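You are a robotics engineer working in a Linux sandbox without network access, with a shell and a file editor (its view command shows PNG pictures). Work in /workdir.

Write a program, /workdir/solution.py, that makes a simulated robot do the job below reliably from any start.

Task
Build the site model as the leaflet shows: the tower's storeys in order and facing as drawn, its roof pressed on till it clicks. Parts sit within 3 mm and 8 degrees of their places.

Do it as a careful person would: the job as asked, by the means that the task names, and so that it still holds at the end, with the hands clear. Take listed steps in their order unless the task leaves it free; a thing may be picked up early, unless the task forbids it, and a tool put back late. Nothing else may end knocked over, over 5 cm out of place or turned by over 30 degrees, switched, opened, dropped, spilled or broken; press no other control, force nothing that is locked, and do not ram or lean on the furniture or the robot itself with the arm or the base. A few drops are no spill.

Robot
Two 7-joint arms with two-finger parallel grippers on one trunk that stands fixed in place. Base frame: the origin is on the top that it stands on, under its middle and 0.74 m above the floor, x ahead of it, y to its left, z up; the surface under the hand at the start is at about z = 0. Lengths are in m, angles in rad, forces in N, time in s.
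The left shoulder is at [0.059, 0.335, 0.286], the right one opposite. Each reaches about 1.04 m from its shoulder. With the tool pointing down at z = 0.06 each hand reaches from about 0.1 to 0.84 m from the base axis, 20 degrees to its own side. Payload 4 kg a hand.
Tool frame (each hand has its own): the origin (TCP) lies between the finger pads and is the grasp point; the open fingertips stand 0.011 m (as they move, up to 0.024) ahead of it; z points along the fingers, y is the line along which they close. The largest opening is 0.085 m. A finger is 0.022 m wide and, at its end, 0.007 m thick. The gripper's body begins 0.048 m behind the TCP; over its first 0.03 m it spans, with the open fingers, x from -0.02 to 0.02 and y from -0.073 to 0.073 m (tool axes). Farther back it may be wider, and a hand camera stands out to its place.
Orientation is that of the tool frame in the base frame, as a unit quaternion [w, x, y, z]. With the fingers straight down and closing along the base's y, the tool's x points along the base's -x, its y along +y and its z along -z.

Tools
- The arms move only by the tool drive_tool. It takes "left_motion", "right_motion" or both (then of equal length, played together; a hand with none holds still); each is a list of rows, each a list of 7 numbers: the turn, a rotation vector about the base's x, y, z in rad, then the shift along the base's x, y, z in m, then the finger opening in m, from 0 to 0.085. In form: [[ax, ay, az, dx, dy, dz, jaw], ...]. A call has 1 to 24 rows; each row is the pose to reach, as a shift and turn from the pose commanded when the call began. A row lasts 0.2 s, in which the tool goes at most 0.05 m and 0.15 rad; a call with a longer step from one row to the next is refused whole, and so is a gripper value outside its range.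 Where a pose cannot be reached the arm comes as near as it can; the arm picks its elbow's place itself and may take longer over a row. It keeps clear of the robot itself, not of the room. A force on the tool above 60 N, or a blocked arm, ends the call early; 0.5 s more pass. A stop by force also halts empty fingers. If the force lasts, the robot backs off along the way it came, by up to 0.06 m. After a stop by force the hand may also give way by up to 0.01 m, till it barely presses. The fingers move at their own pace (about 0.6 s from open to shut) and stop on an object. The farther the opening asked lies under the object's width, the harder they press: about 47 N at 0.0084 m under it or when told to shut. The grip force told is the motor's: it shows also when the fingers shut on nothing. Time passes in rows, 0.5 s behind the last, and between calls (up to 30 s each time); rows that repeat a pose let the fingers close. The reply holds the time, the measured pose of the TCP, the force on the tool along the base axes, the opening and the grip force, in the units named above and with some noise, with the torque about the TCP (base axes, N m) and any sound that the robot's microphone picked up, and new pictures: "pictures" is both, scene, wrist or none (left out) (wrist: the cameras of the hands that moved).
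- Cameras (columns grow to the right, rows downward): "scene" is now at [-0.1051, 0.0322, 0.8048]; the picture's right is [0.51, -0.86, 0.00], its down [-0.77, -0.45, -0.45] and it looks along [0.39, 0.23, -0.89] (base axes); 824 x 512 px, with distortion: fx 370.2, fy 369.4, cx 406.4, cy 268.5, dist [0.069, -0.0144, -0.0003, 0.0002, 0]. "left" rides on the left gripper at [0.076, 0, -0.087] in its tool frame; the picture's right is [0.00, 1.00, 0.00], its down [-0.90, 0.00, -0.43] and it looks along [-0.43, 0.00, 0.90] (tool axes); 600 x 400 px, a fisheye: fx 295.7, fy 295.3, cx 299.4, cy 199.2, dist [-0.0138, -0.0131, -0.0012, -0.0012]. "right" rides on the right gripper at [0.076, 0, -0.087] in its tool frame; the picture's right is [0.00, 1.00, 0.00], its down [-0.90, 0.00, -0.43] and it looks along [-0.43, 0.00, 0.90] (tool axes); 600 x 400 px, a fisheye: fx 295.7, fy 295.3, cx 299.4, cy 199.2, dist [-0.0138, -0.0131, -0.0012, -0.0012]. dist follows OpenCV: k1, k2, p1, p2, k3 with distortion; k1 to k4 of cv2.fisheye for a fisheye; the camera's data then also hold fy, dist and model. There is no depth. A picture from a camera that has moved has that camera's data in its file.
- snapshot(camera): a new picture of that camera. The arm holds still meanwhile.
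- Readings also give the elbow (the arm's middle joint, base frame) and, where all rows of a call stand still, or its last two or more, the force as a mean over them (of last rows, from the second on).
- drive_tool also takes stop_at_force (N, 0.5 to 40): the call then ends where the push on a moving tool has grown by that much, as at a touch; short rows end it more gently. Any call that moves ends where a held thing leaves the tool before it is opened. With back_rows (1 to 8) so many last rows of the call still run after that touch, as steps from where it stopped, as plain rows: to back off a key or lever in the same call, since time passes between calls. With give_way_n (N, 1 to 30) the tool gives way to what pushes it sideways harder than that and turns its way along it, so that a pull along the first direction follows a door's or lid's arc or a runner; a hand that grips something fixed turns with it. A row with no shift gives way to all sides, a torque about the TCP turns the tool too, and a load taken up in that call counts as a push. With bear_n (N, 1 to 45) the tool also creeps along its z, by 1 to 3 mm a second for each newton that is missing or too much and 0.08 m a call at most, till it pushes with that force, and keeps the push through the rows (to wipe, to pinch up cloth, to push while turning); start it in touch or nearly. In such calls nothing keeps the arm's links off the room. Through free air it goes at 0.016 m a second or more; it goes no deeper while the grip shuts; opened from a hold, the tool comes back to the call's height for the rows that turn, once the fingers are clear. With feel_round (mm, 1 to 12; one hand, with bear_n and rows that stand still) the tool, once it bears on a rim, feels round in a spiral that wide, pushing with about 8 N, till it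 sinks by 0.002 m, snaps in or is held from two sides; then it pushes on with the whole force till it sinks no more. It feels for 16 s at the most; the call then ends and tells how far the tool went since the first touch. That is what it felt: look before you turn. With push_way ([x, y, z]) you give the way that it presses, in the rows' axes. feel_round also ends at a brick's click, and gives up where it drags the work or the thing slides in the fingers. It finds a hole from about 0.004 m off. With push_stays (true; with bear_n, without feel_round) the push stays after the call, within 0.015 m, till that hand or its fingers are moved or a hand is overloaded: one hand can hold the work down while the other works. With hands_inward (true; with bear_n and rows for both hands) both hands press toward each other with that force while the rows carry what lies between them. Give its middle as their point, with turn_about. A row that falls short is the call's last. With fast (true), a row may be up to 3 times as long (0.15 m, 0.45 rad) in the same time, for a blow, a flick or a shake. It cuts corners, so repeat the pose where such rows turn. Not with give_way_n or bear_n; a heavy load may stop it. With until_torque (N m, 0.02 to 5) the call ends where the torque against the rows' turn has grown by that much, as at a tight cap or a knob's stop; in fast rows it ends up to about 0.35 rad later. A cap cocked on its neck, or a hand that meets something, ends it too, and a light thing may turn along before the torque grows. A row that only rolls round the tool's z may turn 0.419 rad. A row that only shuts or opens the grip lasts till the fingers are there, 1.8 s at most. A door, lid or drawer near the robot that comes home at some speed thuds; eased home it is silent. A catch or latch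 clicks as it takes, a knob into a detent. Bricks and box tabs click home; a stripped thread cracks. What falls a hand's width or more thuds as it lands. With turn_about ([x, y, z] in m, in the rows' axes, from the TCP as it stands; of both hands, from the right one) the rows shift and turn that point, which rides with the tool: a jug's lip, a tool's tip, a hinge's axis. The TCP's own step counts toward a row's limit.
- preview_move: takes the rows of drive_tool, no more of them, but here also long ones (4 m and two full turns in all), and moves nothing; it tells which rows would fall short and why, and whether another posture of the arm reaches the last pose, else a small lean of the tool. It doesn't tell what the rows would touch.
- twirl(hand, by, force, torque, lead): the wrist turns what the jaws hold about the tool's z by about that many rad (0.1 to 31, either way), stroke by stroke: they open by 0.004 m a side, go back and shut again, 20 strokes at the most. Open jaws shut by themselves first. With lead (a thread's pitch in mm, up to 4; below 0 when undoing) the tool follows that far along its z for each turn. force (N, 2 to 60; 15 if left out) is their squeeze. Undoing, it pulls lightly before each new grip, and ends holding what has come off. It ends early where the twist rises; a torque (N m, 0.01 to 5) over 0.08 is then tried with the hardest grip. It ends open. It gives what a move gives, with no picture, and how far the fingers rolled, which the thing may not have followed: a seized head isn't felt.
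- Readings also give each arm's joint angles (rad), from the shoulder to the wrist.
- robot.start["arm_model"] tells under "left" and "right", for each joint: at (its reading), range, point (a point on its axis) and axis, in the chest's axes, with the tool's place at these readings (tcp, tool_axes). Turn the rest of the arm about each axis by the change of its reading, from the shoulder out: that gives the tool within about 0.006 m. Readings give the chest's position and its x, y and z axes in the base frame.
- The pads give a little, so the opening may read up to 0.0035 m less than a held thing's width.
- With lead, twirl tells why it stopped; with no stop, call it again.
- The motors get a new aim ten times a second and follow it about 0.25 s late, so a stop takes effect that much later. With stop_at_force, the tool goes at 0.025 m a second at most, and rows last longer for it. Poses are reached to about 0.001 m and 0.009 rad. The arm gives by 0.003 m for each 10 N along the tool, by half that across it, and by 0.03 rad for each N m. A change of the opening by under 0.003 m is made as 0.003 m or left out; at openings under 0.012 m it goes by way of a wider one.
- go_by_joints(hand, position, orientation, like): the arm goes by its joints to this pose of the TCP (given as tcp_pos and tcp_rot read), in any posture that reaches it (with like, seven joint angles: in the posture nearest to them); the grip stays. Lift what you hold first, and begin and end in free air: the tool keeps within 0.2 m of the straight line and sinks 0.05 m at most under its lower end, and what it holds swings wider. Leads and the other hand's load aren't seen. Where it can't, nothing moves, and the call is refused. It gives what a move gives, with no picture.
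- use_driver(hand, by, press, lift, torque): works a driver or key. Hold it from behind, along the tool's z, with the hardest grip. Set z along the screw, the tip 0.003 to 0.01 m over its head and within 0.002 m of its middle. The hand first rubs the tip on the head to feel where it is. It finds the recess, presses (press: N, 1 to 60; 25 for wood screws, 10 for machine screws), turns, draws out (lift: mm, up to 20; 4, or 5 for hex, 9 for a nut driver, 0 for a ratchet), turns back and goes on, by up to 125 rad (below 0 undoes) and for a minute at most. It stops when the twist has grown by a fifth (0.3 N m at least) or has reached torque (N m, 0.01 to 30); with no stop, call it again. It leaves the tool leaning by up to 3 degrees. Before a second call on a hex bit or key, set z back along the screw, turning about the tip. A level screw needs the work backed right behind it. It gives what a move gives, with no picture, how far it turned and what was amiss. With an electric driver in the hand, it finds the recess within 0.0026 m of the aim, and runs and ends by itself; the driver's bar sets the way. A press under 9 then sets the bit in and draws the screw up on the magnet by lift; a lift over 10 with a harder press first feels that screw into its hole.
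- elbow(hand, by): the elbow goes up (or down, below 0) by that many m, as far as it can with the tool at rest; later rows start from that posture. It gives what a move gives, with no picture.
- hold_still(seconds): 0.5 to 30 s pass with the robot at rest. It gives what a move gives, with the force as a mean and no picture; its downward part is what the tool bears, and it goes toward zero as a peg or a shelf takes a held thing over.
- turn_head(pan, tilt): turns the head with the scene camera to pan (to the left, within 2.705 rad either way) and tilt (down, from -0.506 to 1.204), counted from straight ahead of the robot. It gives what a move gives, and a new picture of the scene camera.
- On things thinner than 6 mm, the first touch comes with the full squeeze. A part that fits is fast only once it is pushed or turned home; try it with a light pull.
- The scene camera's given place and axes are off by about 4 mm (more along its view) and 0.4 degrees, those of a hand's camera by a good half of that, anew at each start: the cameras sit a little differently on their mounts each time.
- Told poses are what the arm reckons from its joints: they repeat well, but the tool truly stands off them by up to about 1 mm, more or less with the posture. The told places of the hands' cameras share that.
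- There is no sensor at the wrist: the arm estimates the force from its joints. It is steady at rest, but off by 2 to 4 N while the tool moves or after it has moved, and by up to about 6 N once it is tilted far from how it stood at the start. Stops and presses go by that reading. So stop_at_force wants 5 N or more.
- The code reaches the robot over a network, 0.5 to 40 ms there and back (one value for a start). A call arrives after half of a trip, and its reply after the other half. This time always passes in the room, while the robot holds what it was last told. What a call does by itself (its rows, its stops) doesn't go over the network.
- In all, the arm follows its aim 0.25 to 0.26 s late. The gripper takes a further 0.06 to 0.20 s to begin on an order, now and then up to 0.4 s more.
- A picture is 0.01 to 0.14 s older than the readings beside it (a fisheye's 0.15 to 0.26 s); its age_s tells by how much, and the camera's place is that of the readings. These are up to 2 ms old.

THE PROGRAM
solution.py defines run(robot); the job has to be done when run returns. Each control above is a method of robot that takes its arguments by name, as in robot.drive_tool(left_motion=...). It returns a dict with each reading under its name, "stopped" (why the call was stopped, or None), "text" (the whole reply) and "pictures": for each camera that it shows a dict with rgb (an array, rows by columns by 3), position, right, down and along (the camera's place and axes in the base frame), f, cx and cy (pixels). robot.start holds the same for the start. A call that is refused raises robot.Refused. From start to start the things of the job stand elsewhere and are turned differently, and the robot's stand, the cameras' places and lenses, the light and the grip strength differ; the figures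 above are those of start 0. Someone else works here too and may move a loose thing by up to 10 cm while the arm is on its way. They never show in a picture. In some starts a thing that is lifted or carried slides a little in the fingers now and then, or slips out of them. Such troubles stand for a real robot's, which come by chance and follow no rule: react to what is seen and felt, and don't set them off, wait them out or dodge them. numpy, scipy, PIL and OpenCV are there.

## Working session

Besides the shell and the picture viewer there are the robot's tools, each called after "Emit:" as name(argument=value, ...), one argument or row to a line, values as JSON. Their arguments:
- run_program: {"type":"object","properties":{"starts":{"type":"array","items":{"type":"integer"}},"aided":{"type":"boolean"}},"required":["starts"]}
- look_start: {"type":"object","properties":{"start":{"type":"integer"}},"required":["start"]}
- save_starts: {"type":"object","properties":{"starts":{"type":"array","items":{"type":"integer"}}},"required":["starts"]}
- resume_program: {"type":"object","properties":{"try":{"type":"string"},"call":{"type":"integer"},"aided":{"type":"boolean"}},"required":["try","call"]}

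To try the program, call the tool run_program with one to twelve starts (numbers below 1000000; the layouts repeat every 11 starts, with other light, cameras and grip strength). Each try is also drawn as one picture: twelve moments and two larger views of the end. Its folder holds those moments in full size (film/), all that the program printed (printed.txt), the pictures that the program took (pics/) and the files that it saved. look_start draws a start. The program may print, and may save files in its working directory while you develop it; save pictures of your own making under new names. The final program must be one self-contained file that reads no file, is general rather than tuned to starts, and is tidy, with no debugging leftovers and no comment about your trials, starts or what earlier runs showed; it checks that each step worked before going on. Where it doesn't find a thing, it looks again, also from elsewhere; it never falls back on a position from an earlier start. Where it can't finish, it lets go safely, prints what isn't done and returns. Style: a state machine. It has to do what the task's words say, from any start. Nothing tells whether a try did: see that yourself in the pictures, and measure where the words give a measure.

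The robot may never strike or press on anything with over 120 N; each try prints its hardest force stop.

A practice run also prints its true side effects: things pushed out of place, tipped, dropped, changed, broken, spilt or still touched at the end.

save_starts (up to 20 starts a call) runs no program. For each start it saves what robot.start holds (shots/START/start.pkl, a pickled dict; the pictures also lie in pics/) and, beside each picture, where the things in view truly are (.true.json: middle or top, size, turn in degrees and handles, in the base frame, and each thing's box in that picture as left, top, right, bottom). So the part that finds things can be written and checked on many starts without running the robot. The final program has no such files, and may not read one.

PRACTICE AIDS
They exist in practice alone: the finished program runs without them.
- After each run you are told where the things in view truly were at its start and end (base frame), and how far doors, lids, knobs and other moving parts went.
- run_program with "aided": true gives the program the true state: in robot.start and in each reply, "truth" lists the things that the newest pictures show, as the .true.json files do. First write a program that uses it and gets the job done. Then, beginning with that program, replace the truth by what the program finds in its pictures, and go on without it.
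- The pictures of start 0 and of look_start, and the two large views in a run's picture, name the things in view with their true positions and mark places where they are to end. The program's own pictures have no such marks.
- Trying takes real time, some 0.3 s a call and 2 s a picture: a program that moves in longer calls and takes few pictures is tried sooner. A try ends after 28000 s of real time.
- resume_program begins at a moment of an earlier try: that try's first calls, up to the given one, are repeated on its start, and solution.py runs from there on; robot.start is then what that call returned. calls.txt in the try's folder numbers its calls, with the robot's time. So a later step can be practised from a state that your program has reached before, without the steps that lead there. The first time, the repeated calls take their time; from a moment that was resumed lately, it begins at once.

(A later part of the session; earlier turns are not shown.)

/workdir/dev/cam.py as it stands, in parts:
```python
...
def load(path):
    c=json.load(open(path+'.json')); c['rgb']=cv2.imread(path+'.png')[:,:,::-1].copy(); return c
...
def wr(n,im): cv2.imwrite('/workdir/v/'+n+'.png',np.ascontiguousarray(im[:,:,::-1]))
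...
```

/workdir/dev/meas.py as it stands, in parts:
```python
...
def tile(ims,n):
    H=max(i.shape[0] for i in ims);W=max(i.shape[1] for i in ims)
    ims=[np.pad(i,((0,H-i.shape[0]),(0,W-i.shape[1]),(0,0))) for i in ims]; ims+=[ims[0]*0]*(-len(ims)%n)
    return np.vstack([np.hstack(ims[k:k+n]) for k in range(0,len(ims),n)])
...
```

View /workdir/start0/pics/000_scene.png

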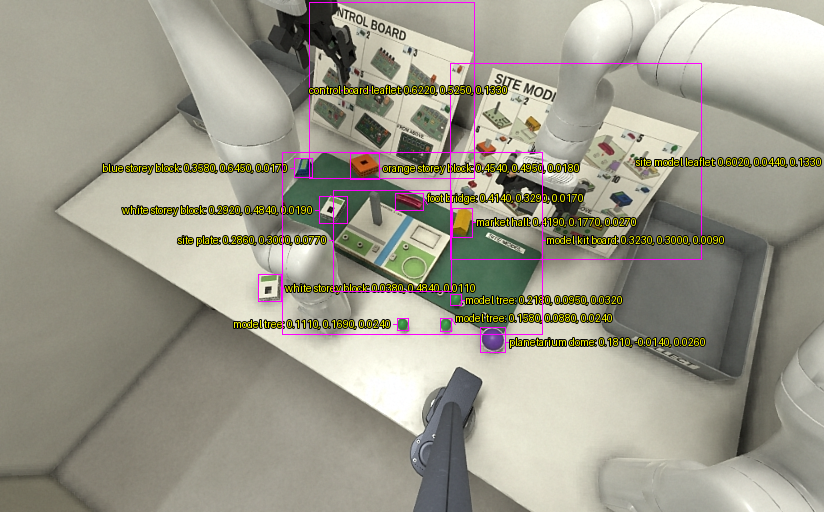

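```bash
cd /workdir; ls v runs/*/ | head -150; python3 - <<'E'
import json
for s in range(11):
    seen={}
    print('--- layout',s)
    L=[]
    for k in (s,s+11,s+22):
        for c in ('scene','left','right'):
            try: T=json.load(open(f'shots/{k}/pics/000_{c}.true.json'))['things']
            except: continue
            for t in T:
                seen[(t['name'],tuple(t['centre']))]=t
        break
    for t in seen.values(): print(t['name'][:14].ljust(14),t['centre'],t['yaw'],t['tilt'],end=' | ')
    print()
E
```

```text
runs/002_start1/:
pics

runs/003_start3/:
calls.txt
film
film.png
log.pkl
pics
printed.txt
solution.py

runs/004_start4/:
calls.txt
film
film.png
log.pkl
pics
printed.txt
solution.py

runs/005_start11/:
calls.txt
film
film.png
log.pkl
pics
printed.txt
solution.py

runs/007_start64/:
calls.txt
film
film.png
pics
printed.txt
solution.py

runs/008_start64/:
calls.txt
film
film.png
log.pkl
pics
printed.txt
solution.py

runs/009_start3/:
calls.txt
film
film.png
pics
printed.txt
solution.py

v:
a.png
b.png
sc0.png
sc1.png
sc2.png
--- layout 0
orange storey  [0.454, 0.495, 0.018] -25.0 11 | white storey b [0.038, 0.484, 0.011] 36.0 0 | teal storey bl [0.14, 0.466, 0.011] -33.0 0 | white storey b [0.292, 0.484, 0.019] 8.0 0 | blue storey bl [0.358, 0.645, 0.017] -61.0 9 | market hall    [0.419, 0.177, 0.027] 14.0 0 | planetarium do [0.181, -0.014, 0.026] -174.0 13 | foot bridge    [0.414, 0.329, 0.017] -85.0 0 | model tree     [0.218, 0.095, 0.032] -82.0 0 | model tree     [0.111, 0.169, 0.024] 159.0 0 | model tree     [0.158, 0.088, 0.024] 121.0 0 | tower roof     [0.229, 0.621, 0.025] 172.0 0 | site model lea [0.602, 0.044, 0.133] -88.0 0 | control board  [0.622, 0.525, 0.133] -90.0 0 | site plate     [0.286, 0.3, 0.077] -90.0 0 | model kit boar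 [0.323, 0.3, 0.009] -90.0 0 | 
--- layout 1
orange storey  [0.446, 0.342, 0.019] 109.0 0 | white storey b [0.191, 0.508, 0.018] -79.0 15 | teal storey bl [0.07, 0.437, 0.011] -29.0 0 | white storey b [0.369, 0.511, 0.019] 45.0 0 | blue storey bl [0.273, 0.623, 0.019] 136.0 0 | market hall    [0.471, 0.235, 0.023] -12.0 9 | planetarium do [0.42, -0.044, 0.026] -154.0 14 | foot bridge    [0.457, 0.11, 0.015] -37.0 11 | model tree     [0.236, 0.034, 0.032] -139.0 0 | model tree     [0.115, 0.259, 0.024] 105.0 0 | model tree     [0.153, 0.178, 0.024] 4.0 0 | tower roof     [0.436, 0.639, 0.023] 133.0 17 | site model lea [0.622, 0.075, 0.133] -90.0 0 | control board  [0.622, 0.525, 0.133] -90.0 0 | site plate     [0.286, 0.3, 0.077] -90.0 0 | model kit boar [0.323, 0.3, 0.009] -90.0 0 | 
--- layout 2
orange storey  [0.329, -0.168, 0.019] -90.0 0 | white storey b [0.23, -0.145, 0.019] -47.0 0 | teal storey bl [0.01, -0.168, 0.011] 127.0 0 | white storey b [0.406, -0.159, 0.017] 71.0 13 | blue storey bl [0.374, -0.035, 0.019] -90.0 0 | market hall    [0.376, -0.316, 0.027] 3.0 0 | planetarium do [0.356, -0.636, 0.029] -162.0 0 | foot bridge    [0.387, -0.392, 0.017] 28.0 0 | model tree     [0.062, -0.494, 0.024] 102.0 0 | model tree     [0.17, -0.589, 0.032] 141.0 0 | model tree     [-0.02, -0.429, 0.024] 134.0 0 | tower roof     [0.183, -0.002, 0.021] -94.0 16 | site model lea [0.559, -0.599, 0.133] -86.0 0 | control board  [0.572, -0.125, 0.133] -90.0 0 | model kit boar [0.273, -0.35, 0.009] -90.0 0 | site plate     [0.236, -0.35, 0.077] -90.0 0 | 
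--- layout 3
orange storey  [0.466, -0.235, 0.016] 94.0 10 | white storey b [0.247, -0.12, 0.019] 61.0 0 | teal storey bl [0.073, -0.155, 0.011] 89.0 0 | white storey b [0.477, -0.317, 0.011] 78.0 0 | blue storey bl [0.202, 0.038, 0.017] 79.0 11 | market hall    [0.459, -0.421, 0.025] -139.0 11 | planetarium do [0.182, -0.639, 0.025] -158.0 12 | foot bridge    [0.349, -0.497, 0.017] -74.0 0 | model tree     [0.074, -0.407, 0.024] 118.0 0 | model tree     [0.118, -0.218, 0.024] 131.0 0 | model tree     [0.248, -0.474, 0.032] 157.0 0 | tower roof     [0.421, -0.018, 0.025] -120.0 0 | control board  [0.622, -0.075, 0.133] -90.0 0 | site model lea [0.624, -0.519, 0.133] -90.0 0 | site plate     [0.286, -0.3, 0.077] -90.0 0 | model kit boar [0.323, -0.3, 0.009] -90.0 0 | 
--- layout 4
orange storey  [0.422, -0.05, 0.019] -33.0 0 | white storey b [0.04, -0.117, 0.011] -36.0 0 | teal storey bl [0.251, -0.006, 0.019] 107.0 0 | white storey b [0.44, -0.128, 0.019] 2.0 0 | blue storey bl [0.463, 0.041, 0.017] 126.0 10 | market hall    [0.46, -0.269, 0.025] 139.0 11 | planetarium do [0.369, -0.495, 0.029] -19.0 0 | foot bridge    [0.452, -0.406, 0.016] 1.0 13 | model tree     [0.118, -0.444, 0.024] -146.0 0 | model tree     [0.153, -0.24, 0.024] -130.0 0 | model tree     [0.251, -0.471, 0.032] 13.0 0 | tower roof     [0.412, 0.14, 0.022] 178.0 26 | collect tray   [0.508, -0.82, 0.03] -90.0 0 | control board  [0.622, 0.025, 0.133] -90.0 0 | site model lea [0.622, -0.425, 0.133] -90.0 0 | site plate     [0.286, -0.2, 0.077] -90.0 0 | 
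--- layout 5
orange storey  [0.457, 0.38, 0.018] 124.0 10 | white storey b [0.125, 0.468, 0.011] -71.0 0 | teal storey bl [0.264, 0.583, 0.019] -154.0 0 | white storey b [0.342, 0.473, 0.019] -136.0 0 | blue storey bl [0.434, 0.538, 0.019] 44.0 0 | market hall    [0.417, 0.181, 0.027] -100.0 0 | planetarium do [0.254, -0.046, 0.026] -96.0 13 | foot bridge    [0.431, 0.085, 0.017] 126.0 0 | model tree     [0.233, 0.035, 0.032] 153.0 0 | model tree     [0.125, 0.259, 0.024] 124.0 0 | model tree     [0.166, 0.201, 0.024] -96.0 0 | tower roof     [0.38, 0.637, 0.024] 115.0 21 | control board  [0.622, 0.525, 0.133] -90.0 0 | site model lea [0.585, 0.081, 0.133] -90.0 0 | site plate     [0.286, 0.3, 0.077] -90.0 0 | model kit boar [0.323, 0.3, 0.009] -90.0 0 | 
--- layout 6
orange storey  [0.411, 0.321, 0.019] 178.0 0 | white storey b [0.095, 0.485, 0.011] 22.0 0 | teal storey bl [0.11, 0.414, 0.011] 4.0 0 | white storey b [0.41, 0.469, 0.019] -163.0 0 | blue storey bl [0.317, 0.642, 0.017] 68.0 10 | market hall    [0.434, 0.25, 0.027] 172.0 0 | planetarium do [0.457, -0.009, 0.027] -17.0 17 | foot bridge    [0.43, 0.153, 0.017] 56.0 0 | model tree     [0.163, 0.359, 0.024] 122.0 0 | model tree     [0.142, 0.254, 0.024] -74.0 0 | model tree     [0.188, 0.065, 0.024] 13.0 0 | tower roof     [0.42, 0.562, 0.025] -152.0 0 | control board  [0.622, 0.525, 0.133] -90.0 0 | site model lea [0.622, 0.075, 0.133] -90.0 0 | site plate     [0.286, 0.3, 0.077] -90.0 0 | model kit boar [0.323, 0.3, 0.009] -90.0 0 | 
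--- layout 7
orange storey  [0.441, 0.32, 0.019] 178.0 0 | white storey b [0.19, 0.561, 0.018] -122.0 12 | teal storey bl [0.216, 0.454, 0.019] 2.0 0 | white storey b [0.299, 0.481, 0.019] -90.0 0 | blue storey bl [0.436, 0.569, 0.019] 111.0 0 | market hall    [0.455, 0.15, 0.025] -116.0 15 | planetarium do [0.426, 0.054, 0.029] -146.0 0 | foot bridge    [0.423, 0.239, 0.017] -111.0 0 | model tree     [0.124, 0.269, 0.024] -84.0 0 | model tree     [0.122, 0.155, 0.024] -6.0 0 | model tree     [0.038, 0.204, 0.024] -57.0 0 | tower roof     [0.363, 0.625, 0.025] 25.0 0 | control board  [0.622, 0.525, 0.133] -90.0 0 | site model lea [0.617, 0.083, 0.133] -89.0 0 | site plate     [0.286, 0.3, 0.077] -90.0 0 | model kit boar [0.323, 0.3, 0.009] -90.0 0 | 
--- layout 8
orange storey  [0.43, -0.103, 0.019] -92.0 0 | white storey b [0.044, -0.187, 0.011] 14.0 0 | teal storey bl [0.238, -0.057, 0.019] -88.0 0 | white storey b [0.466, -0.175, 0.016] -13.0 9 | blue storey bl [0.323, -0.049, 0.019] 71.0 0 | market hall    [0.478, -0.372, 0.019] 88.0 0 | planetarium do [0.354, -0.622, 0.029] -109.0 0 | foot bridge    [0.414, -0.46, 0.017] -156.0 0 | model tree     [0.14, -0.312, 0.024] -12.0 0 | model tree     [0.201, -0.493, 0.032] 177.0 0 | model tree     [0.277, -0.575, 0.032] 73.0 0 | tower roof     [0.406, 0.01, 0.025] 107.0 0 | site model lea [0.618, -0.557, 0.133] -89.0 0 | control board  [0.622, -0.075, 0.133] -90.0 0 | site plate     [0.286, -0.3, 0.077] -90.0 0 | model kit boar [0.323, -0.3, 0.009] -90.0 0 | 
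--- layout 9
orange storey  [0.388, -0.082, 0.019] -73.0 0 | white storey b [0.118, -0.213, 0.011] -83.0 0 | teal storey bl [0.227, -0.119, 0.019] -90.0 0 | white storey b [0.466, -0.207, 0.016] -69.0 10 | blue storey bl [0.302, -0.039, 0.019] 173.0 0 | market hall    [0.359, -0.512, 0.027] 155.0 0 | planetarium do [0.285, -0.601, 0.029] -47.0 0 | foot bridge    [0.447, -0.405, 0.017] 98.0 0 | model tree     [0.117, -0.394, 0.024] -21.0 0 | model tree     [0.15, -0.323, 0.024] 111.0 0 | model tree     [0.269, -0.52, 0.032] 107.0 0 | tower roof     [0.401, 0.006, 0.025] 100.0 0 | site model lea [0.615, -0.547, 0.133] -89.0 0 | control board  [0.622, -0.075, 0.133] -90.0 0 | site plate     [0.286, -0.3, 0.077] -90.0 0 | model kit boar [0.323, -0.3, 0.009] -90.0 0 | 
--- layout 10
orange storey  [0.371, -0.177, 0.019] -149.0 0 | white storey b [0.089, -0.189, 0.011] 123.0 0 | teal storey bl [0.036, -0.115, 0.011] -179.0 0 | white storey b [0.384, -0.28, 0.019] -65.0 0 | blue storey bl [0.222, -0.036, 0.019] 27.0 0 | market hall    [0.262, -0.548, 0.027] 124.0 0 | planetarium do [0.235, -0.693, 0.026] 17.0 15 | foot bridge    [0.406, -0.544, 0.015] -9.0 11 | model tree     [0.107, -0.262, 0.024] 100.0 0 | model tree     [0.196, -0.552, 0.032] -135.0 0 | model tree     [0.212, -0.624, 0.032] 170.0 0 | tower roof     [0.317, -0.028, 0.025] -123.0 0 | control board  [0.572, -0.125, 0.133] -90.0 0 | site model lea [0.556, -0.581, 0.133] -90.0 0 | site plate     [0.236, -0.35, 0.077] -90.0 0 | model kit boar [0.273, -0.35, 0.009] -90.0 0 | 
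```

```bash
cd /workdir; python3 - <<'E'
import sys; sys.path.insert(0,'dev')
from meas import *
L=pickle.load(open('runs/008_start64/log.pkl','rb'))
print([t for t,c,r in L])
P=[r['pictures'][c]['rgb'] for t,c,r in L if t!='pose']
wr('a',tile(P[:9],3)); wr('b',tile(P[9:18],3))
L=pickle.load(open('runs/005_start11/log.pkl','rb'))
print([t for t,c,r in L])
P=[r['pictures'][c]['rgb'] for t,c,r in L if t!='pose']
wr('c',tile(P[:9],3))
E
```

```text
['pre blue storey block', 'pose', 'held blue storey block', 'pose', 'side blue storey block', 'pose', 'side blue storey block', 'pose', 'side blue storey block', 'pose', 'pre market hall', 'pose', 'held market hall', 'pose', 'side market hall', 'pose', 'side market hall', 'pose', 'side market hall', 'pose', 'pre planetarium dome', 'pose', 'held planetarium dome', 'pose', 'pre foot bridge', 'pose', 'held foot bridge', 'pose', 'side foot bridge', 'pose', 'side foot bridge', 'pose', 'side foot bridge', 'pose', 'pre model tree', 'pose', 'held model tree', 'pose', 'side model tree', 'pose', 'side model tree', 'pose', 'side model tree', 'pose', 'pre tower roof', 'pose', 'held tower roof', 'pose', 'side tower roof', 'pose', 'side tower roof', 'pose', 'side tower roof', 'pose']
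['plate', 'plate', 'plate', 'plate', 'plate', 'plate', 'plate', 'plate', 'core', 'core', 'core', 'orange storey block', 'orange storey block', 'white storey block', 'white storey block', 'white storey block', 'market hall', 'market hall', 'market hall', 'planetarium dome', 'planetarium dome', 'foot bridge', 'foot bridge', 'foot bridge', 'model tree', 'model tree', 'tower roof', 'tower roof', 'tower roof', 'hand', 'pose', 'hand', 'pose', 'hand', 'pose', 'hand', 'pose']
```

View /workdir/v/a.png

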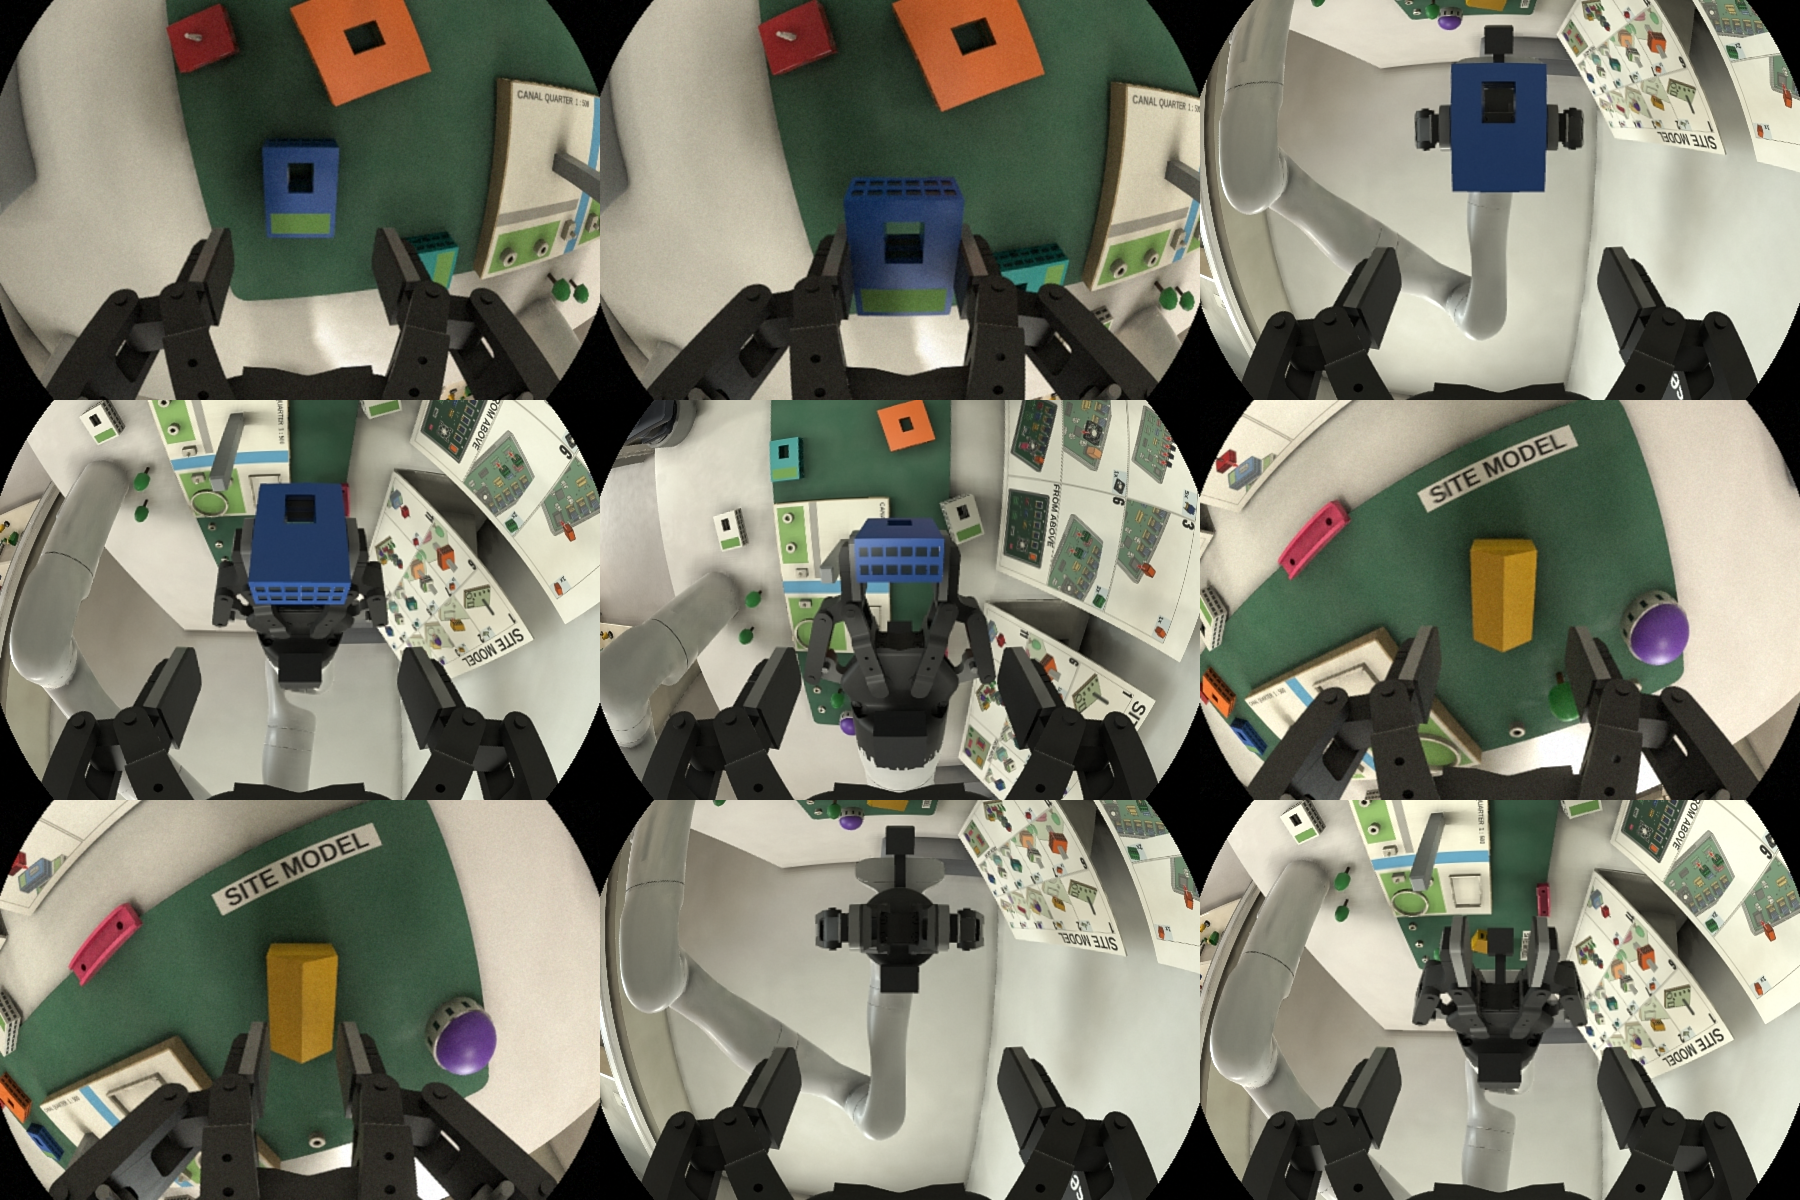

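View /workdir/v/b.png

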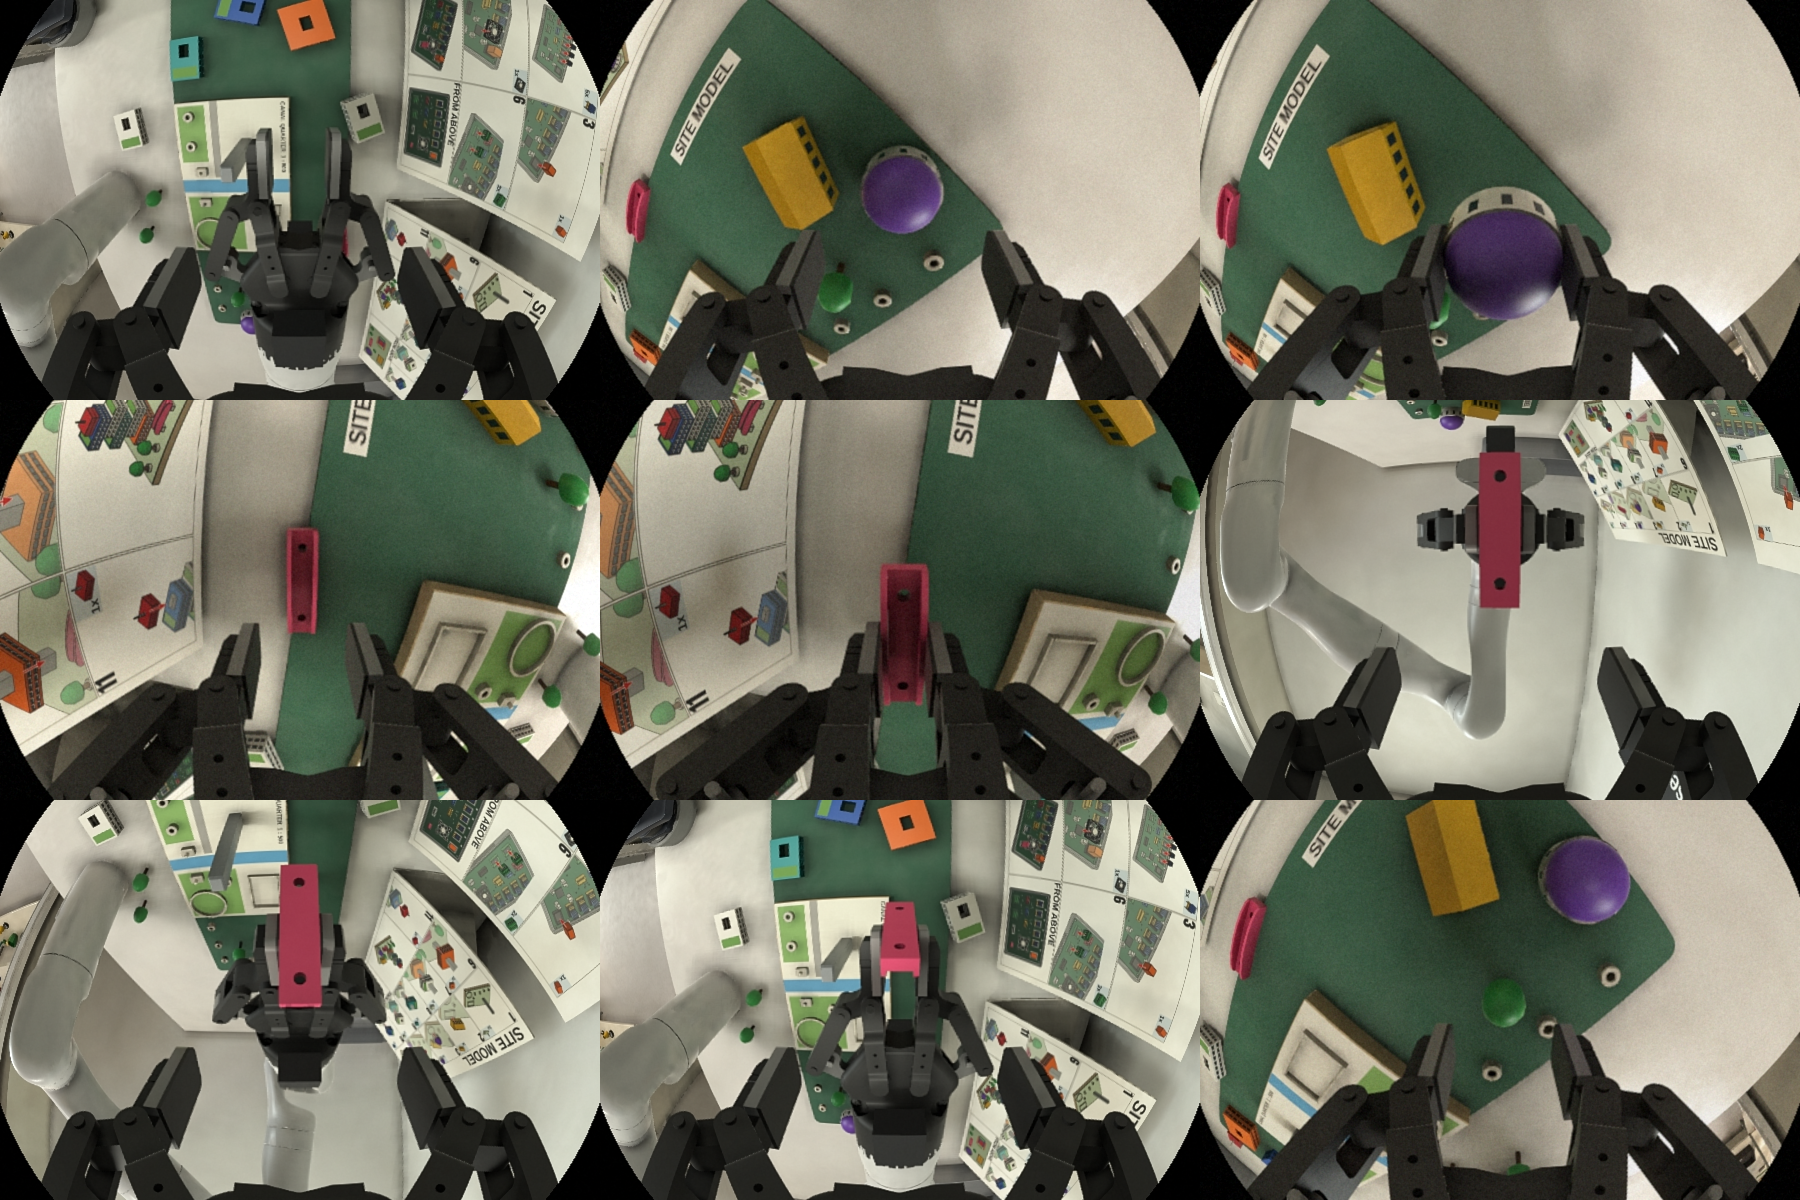

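View /workdir/v/c.png

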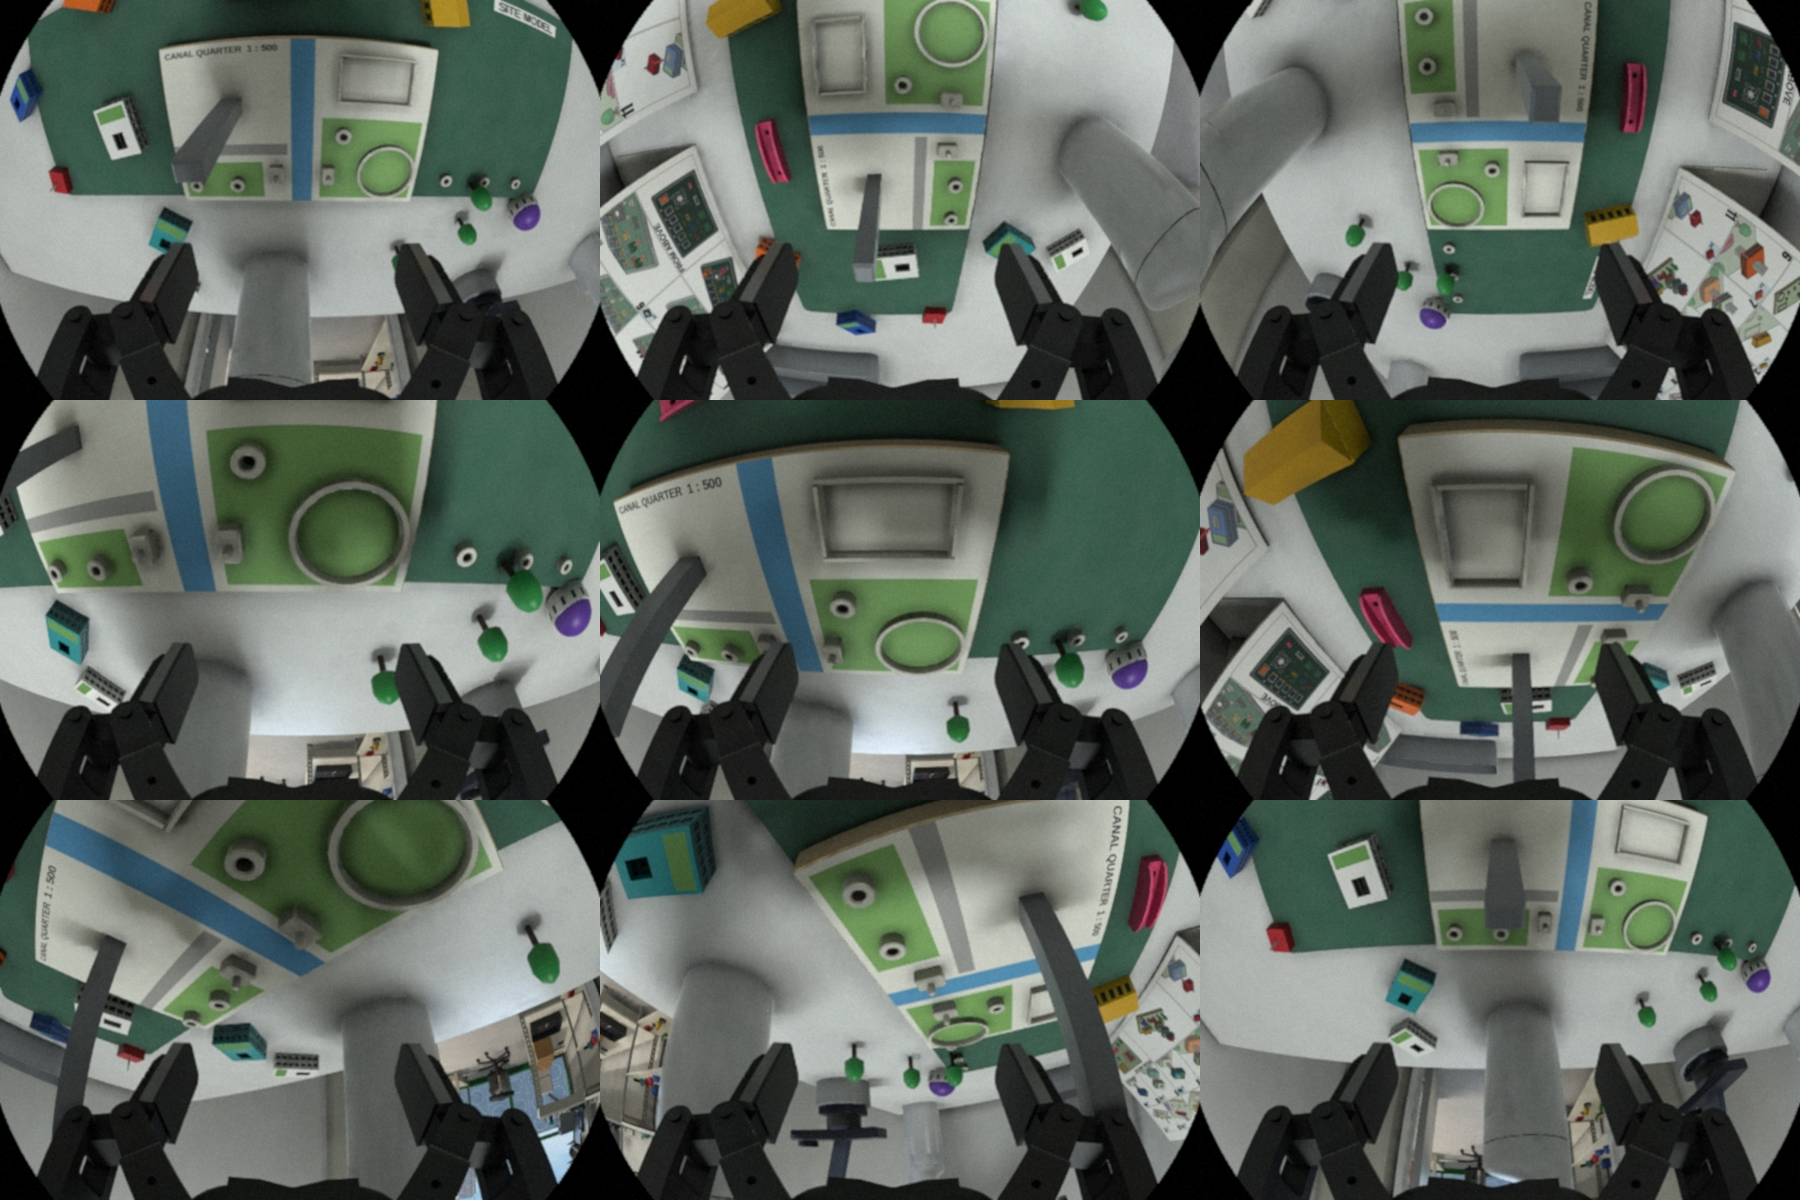

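```bash
cd /workdir; python3 - <<'E'
import pickle,numpy as np
np.set_printoptions(precision=3,suppress=True,linewidth=160)
s=pickle.load(open('shots/0/start.pkl','rb'))
print(s.keys())
for h in ('left','right'):
    m=s['arm_model'][h]
    for k,v in m.items(): print(h,k,np.array(v).round(3).tolist())
for k in range(0,32):
    s=pickle.load(open(f'shots/{k}/start.pkl','rb'))
    print(k,s['left_tcp_pos'],s['right_tcp_pos'],s['left_joint angles'],s['right_joint angles'],s.get('head pan, tilt'),s['chest position']) if k<13 else None
E
cat runs/009_start3/printed.txt | tail -30
```

```text
dict_keys(['stopped', 'text', 'time', 'left_tcp_pos', 'left_tcp_rot', 'left_contact_force', 'left_torque', 'left_opening', 'left_grip_force', 'left_joint angles', 'left_elbow', 'right_tcp_pos', 'right_tcp_rot', 'right_contact_force', 'right_torque', 'right_opening', 'right_grip_force', 'right_joint angles', 'right_elbow', 'chest position', 'chest axes', 'head pan, tilt', 'pictures', 'arm_model'])
left at [-0.154, 0.178, 0.416, 1.608, -0.073, 1.371, -2.563]
left range [[-3.054, 3.054], [-2.199, 2.199], [-3.054, 3.054], [0.035, 2.531], [-3.054, 3.054], [-2.042, 2.042], [-3.054, 3.054]]
left point [[0.06, 0.33, -0.128], [0.059, 0.335, 0.0], [0.095, 0.347, 0.207], [0.135, 0.348, 0.414], [0.31, 0.454, 0.372], [0.397, 0.511, 0.351], [0.397, 0.511, 0.184]]
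left axis [[0.0, 0.0, -1.0], [-0.153, 0.988, 0.0], [0.175, 0.027, 0.984], [-0.534, 0.843, 0.072], [0.82, 0.536, -0.198], [-0.547, 0.837, 0.0], [-0.0, 0.0, -1.0]]
left_contact_force: [1.5, -2.4, 1.7]
left_torque: [0.21, 0.08, -0.03]
left_opening: 0.0853
left_grip_force: 0.0
left_joint angles: [0.07, 0.0, 0.075, 1.885, 0.0, 1.257, 0.007]
left_elbow: [0.0609, 0.335, 0.7071]
ri
   PV right hand would fall short: row 15, 16, 17, 18, 19, 20, 21, 22, 23, 24 (row 15: the arm would meet the robot's body; short by 0.006 m and 0.0 rad; no clear posture reaches the last pose from here)
[1.435, 0.389, -0.168, 2.281, 0.082, 0.773, -0.098]
   PV right hand would fall short: row 14, 15, 16, 17, 18, 19, 20, 21, 22, 23, 24 (row 14: the arm would meet the robot's body; short by 0.004 m and 0.0 rad; no clear posture reaches the last pose from here)
at [ 0.1  0.3 -0.3] [-0.279  0.175 -0.165] [0.8, -1.0, -2.8] [0.96, -1.28, -3.44] 46.4 None
[0.3, 0, 0] [ 1.2  0.3 -0.1] [-0.279  0.175 -0.165] [0.7, -1.2, -2.6] None 47.4 None
[0.3, 0, 0] [ 0.8  0.2 -0.1] [-0.279  0.175 -0.165] [0.8, -1.1, -2.7] None 48.3 None
[-0.3, 0, 0] [ 1.1  0.2 -0.1] [-0.279  0.175 -0.165] [0.8, -1.4, -2.8] None 49.2 None
[-0.3, 0, 0] [ 0.7  0.2 -0.4] [-0.279  0.175 -0.165] [1.4, -1.0, -2.7] None 50.1 None
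[0, 0.3, 0] [ 0.6  0.  -0.6] [-0.279  0.175 -0.165] [1.3, -1.1, -2.6] None 51.1 None
[0, -0.3, 0] [ 0.6  0.2 -0.5] [-0.279  0.175 -0.165] [1.4, -1.1, -2.6] None 52.0 None
[0, -1, 0] [ 0.7  0.  -0.4] [-0.279  0.175 -0.165] [0.8, -1.4, -2.4] None 52.9 None
[0, 0, -5] [ 0.2  0.1 -0.3] [-0.279  0.314 -0.165] [0.2, -1.4, -3.1] None 53.9 None
[0, 0, 5] [ 0.4 -0.1  0.1] [-0.279  0.175 -0.165] [0.3, -1.3, -3.1] None 54.8 None
[0, 0, -10] [ 0.6 -0.1  0. ] [-0.279  0.175 -0.165] [0.7, -1.6, -2.4] None 55.7 None
touch [  0.7   0.5 -16.6] [-0.168  0.175 -0.194] [0.3, -1.6, -1.4] None 57.7 stopped in row 7 (right hand): the force on the tool changed by as much as was asked; the commanded pose now lies on the row's line, as far along as the tool got
[0, 0, 0] [ 0.  -0.1  0. ] [-0.279  0.175 -0.165] [0.3, -1.7, -1.7] [0.31, -1.66, -1.64] 58.6 None
[0, 0, -1] [ 0.1 -0.1  0.9] [-0.139  0.175 -0.083] [0.1, -1.5, 0.9] None 59.5 None
[0, 0, -1] [ 0.1 -0.2  1.9] [-0.139  0.175 -0.083] [-0.2, -1.7, 3.2] None 60.5 None
[0, 0, 1] [ 0.1 -0.2  0.9] [-0.139  0.175 -0.083] [-0.1, -1.7, 1.3] None 61.4 None
[0, 0, 1] [ 0.1 -0.1  0. ] [-0.168  0.175 -0.194] [0.2, -1.5, -1.5] None 62.3 None
[0, 0, 1] [ 0.1 -0.1 -0.3] [-0.279  0.175 -0.165] [0.3, -1.8, -2.1] None 63.2 None
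[0, 0, 1] [-0.1 -0.3 -0.2] [-0.279  0.175 -0.165] [0.0, -1.7, -2.6] None 64.2 None
[0, 0, 1] [ 0.1 -0.3 -0.2] [-0.279  0.175 -0.165] [0.2, -1.6, -1.9] None 65.1 NoneTraceback (most recent call last):
  File "<stdin>", line 7, in <module>
numpy._core._exceptions._UFuncOutputCastingError: Cannot cast ufunc 'multiply' output from dtype('float64') to dtype('bool') with casting rule 'same_kind'
```

```bash
cd /workdir; python3 - <<'E'
import sys; sys.path.insert(0,'dev')
from meas import *
L=pickle.load(open('runs/008_start64/log.pkl','rb'))
P=[r['pictures'][c]['rgb'] for t,c,r in L if t!='pose']
def cr(im,x,y,w=70,z=4,g=1.4): return cv2.resize(np.clip(im[max(0,y-w):y+w,x-w:x+w]*g,0,255).astype(np.uint8),None,fx=z,fy=z,interpolation=cv2.INTER_CUBIC)
wr('a',tile(P[18:27],3))
E
```

```text
(no output)
```

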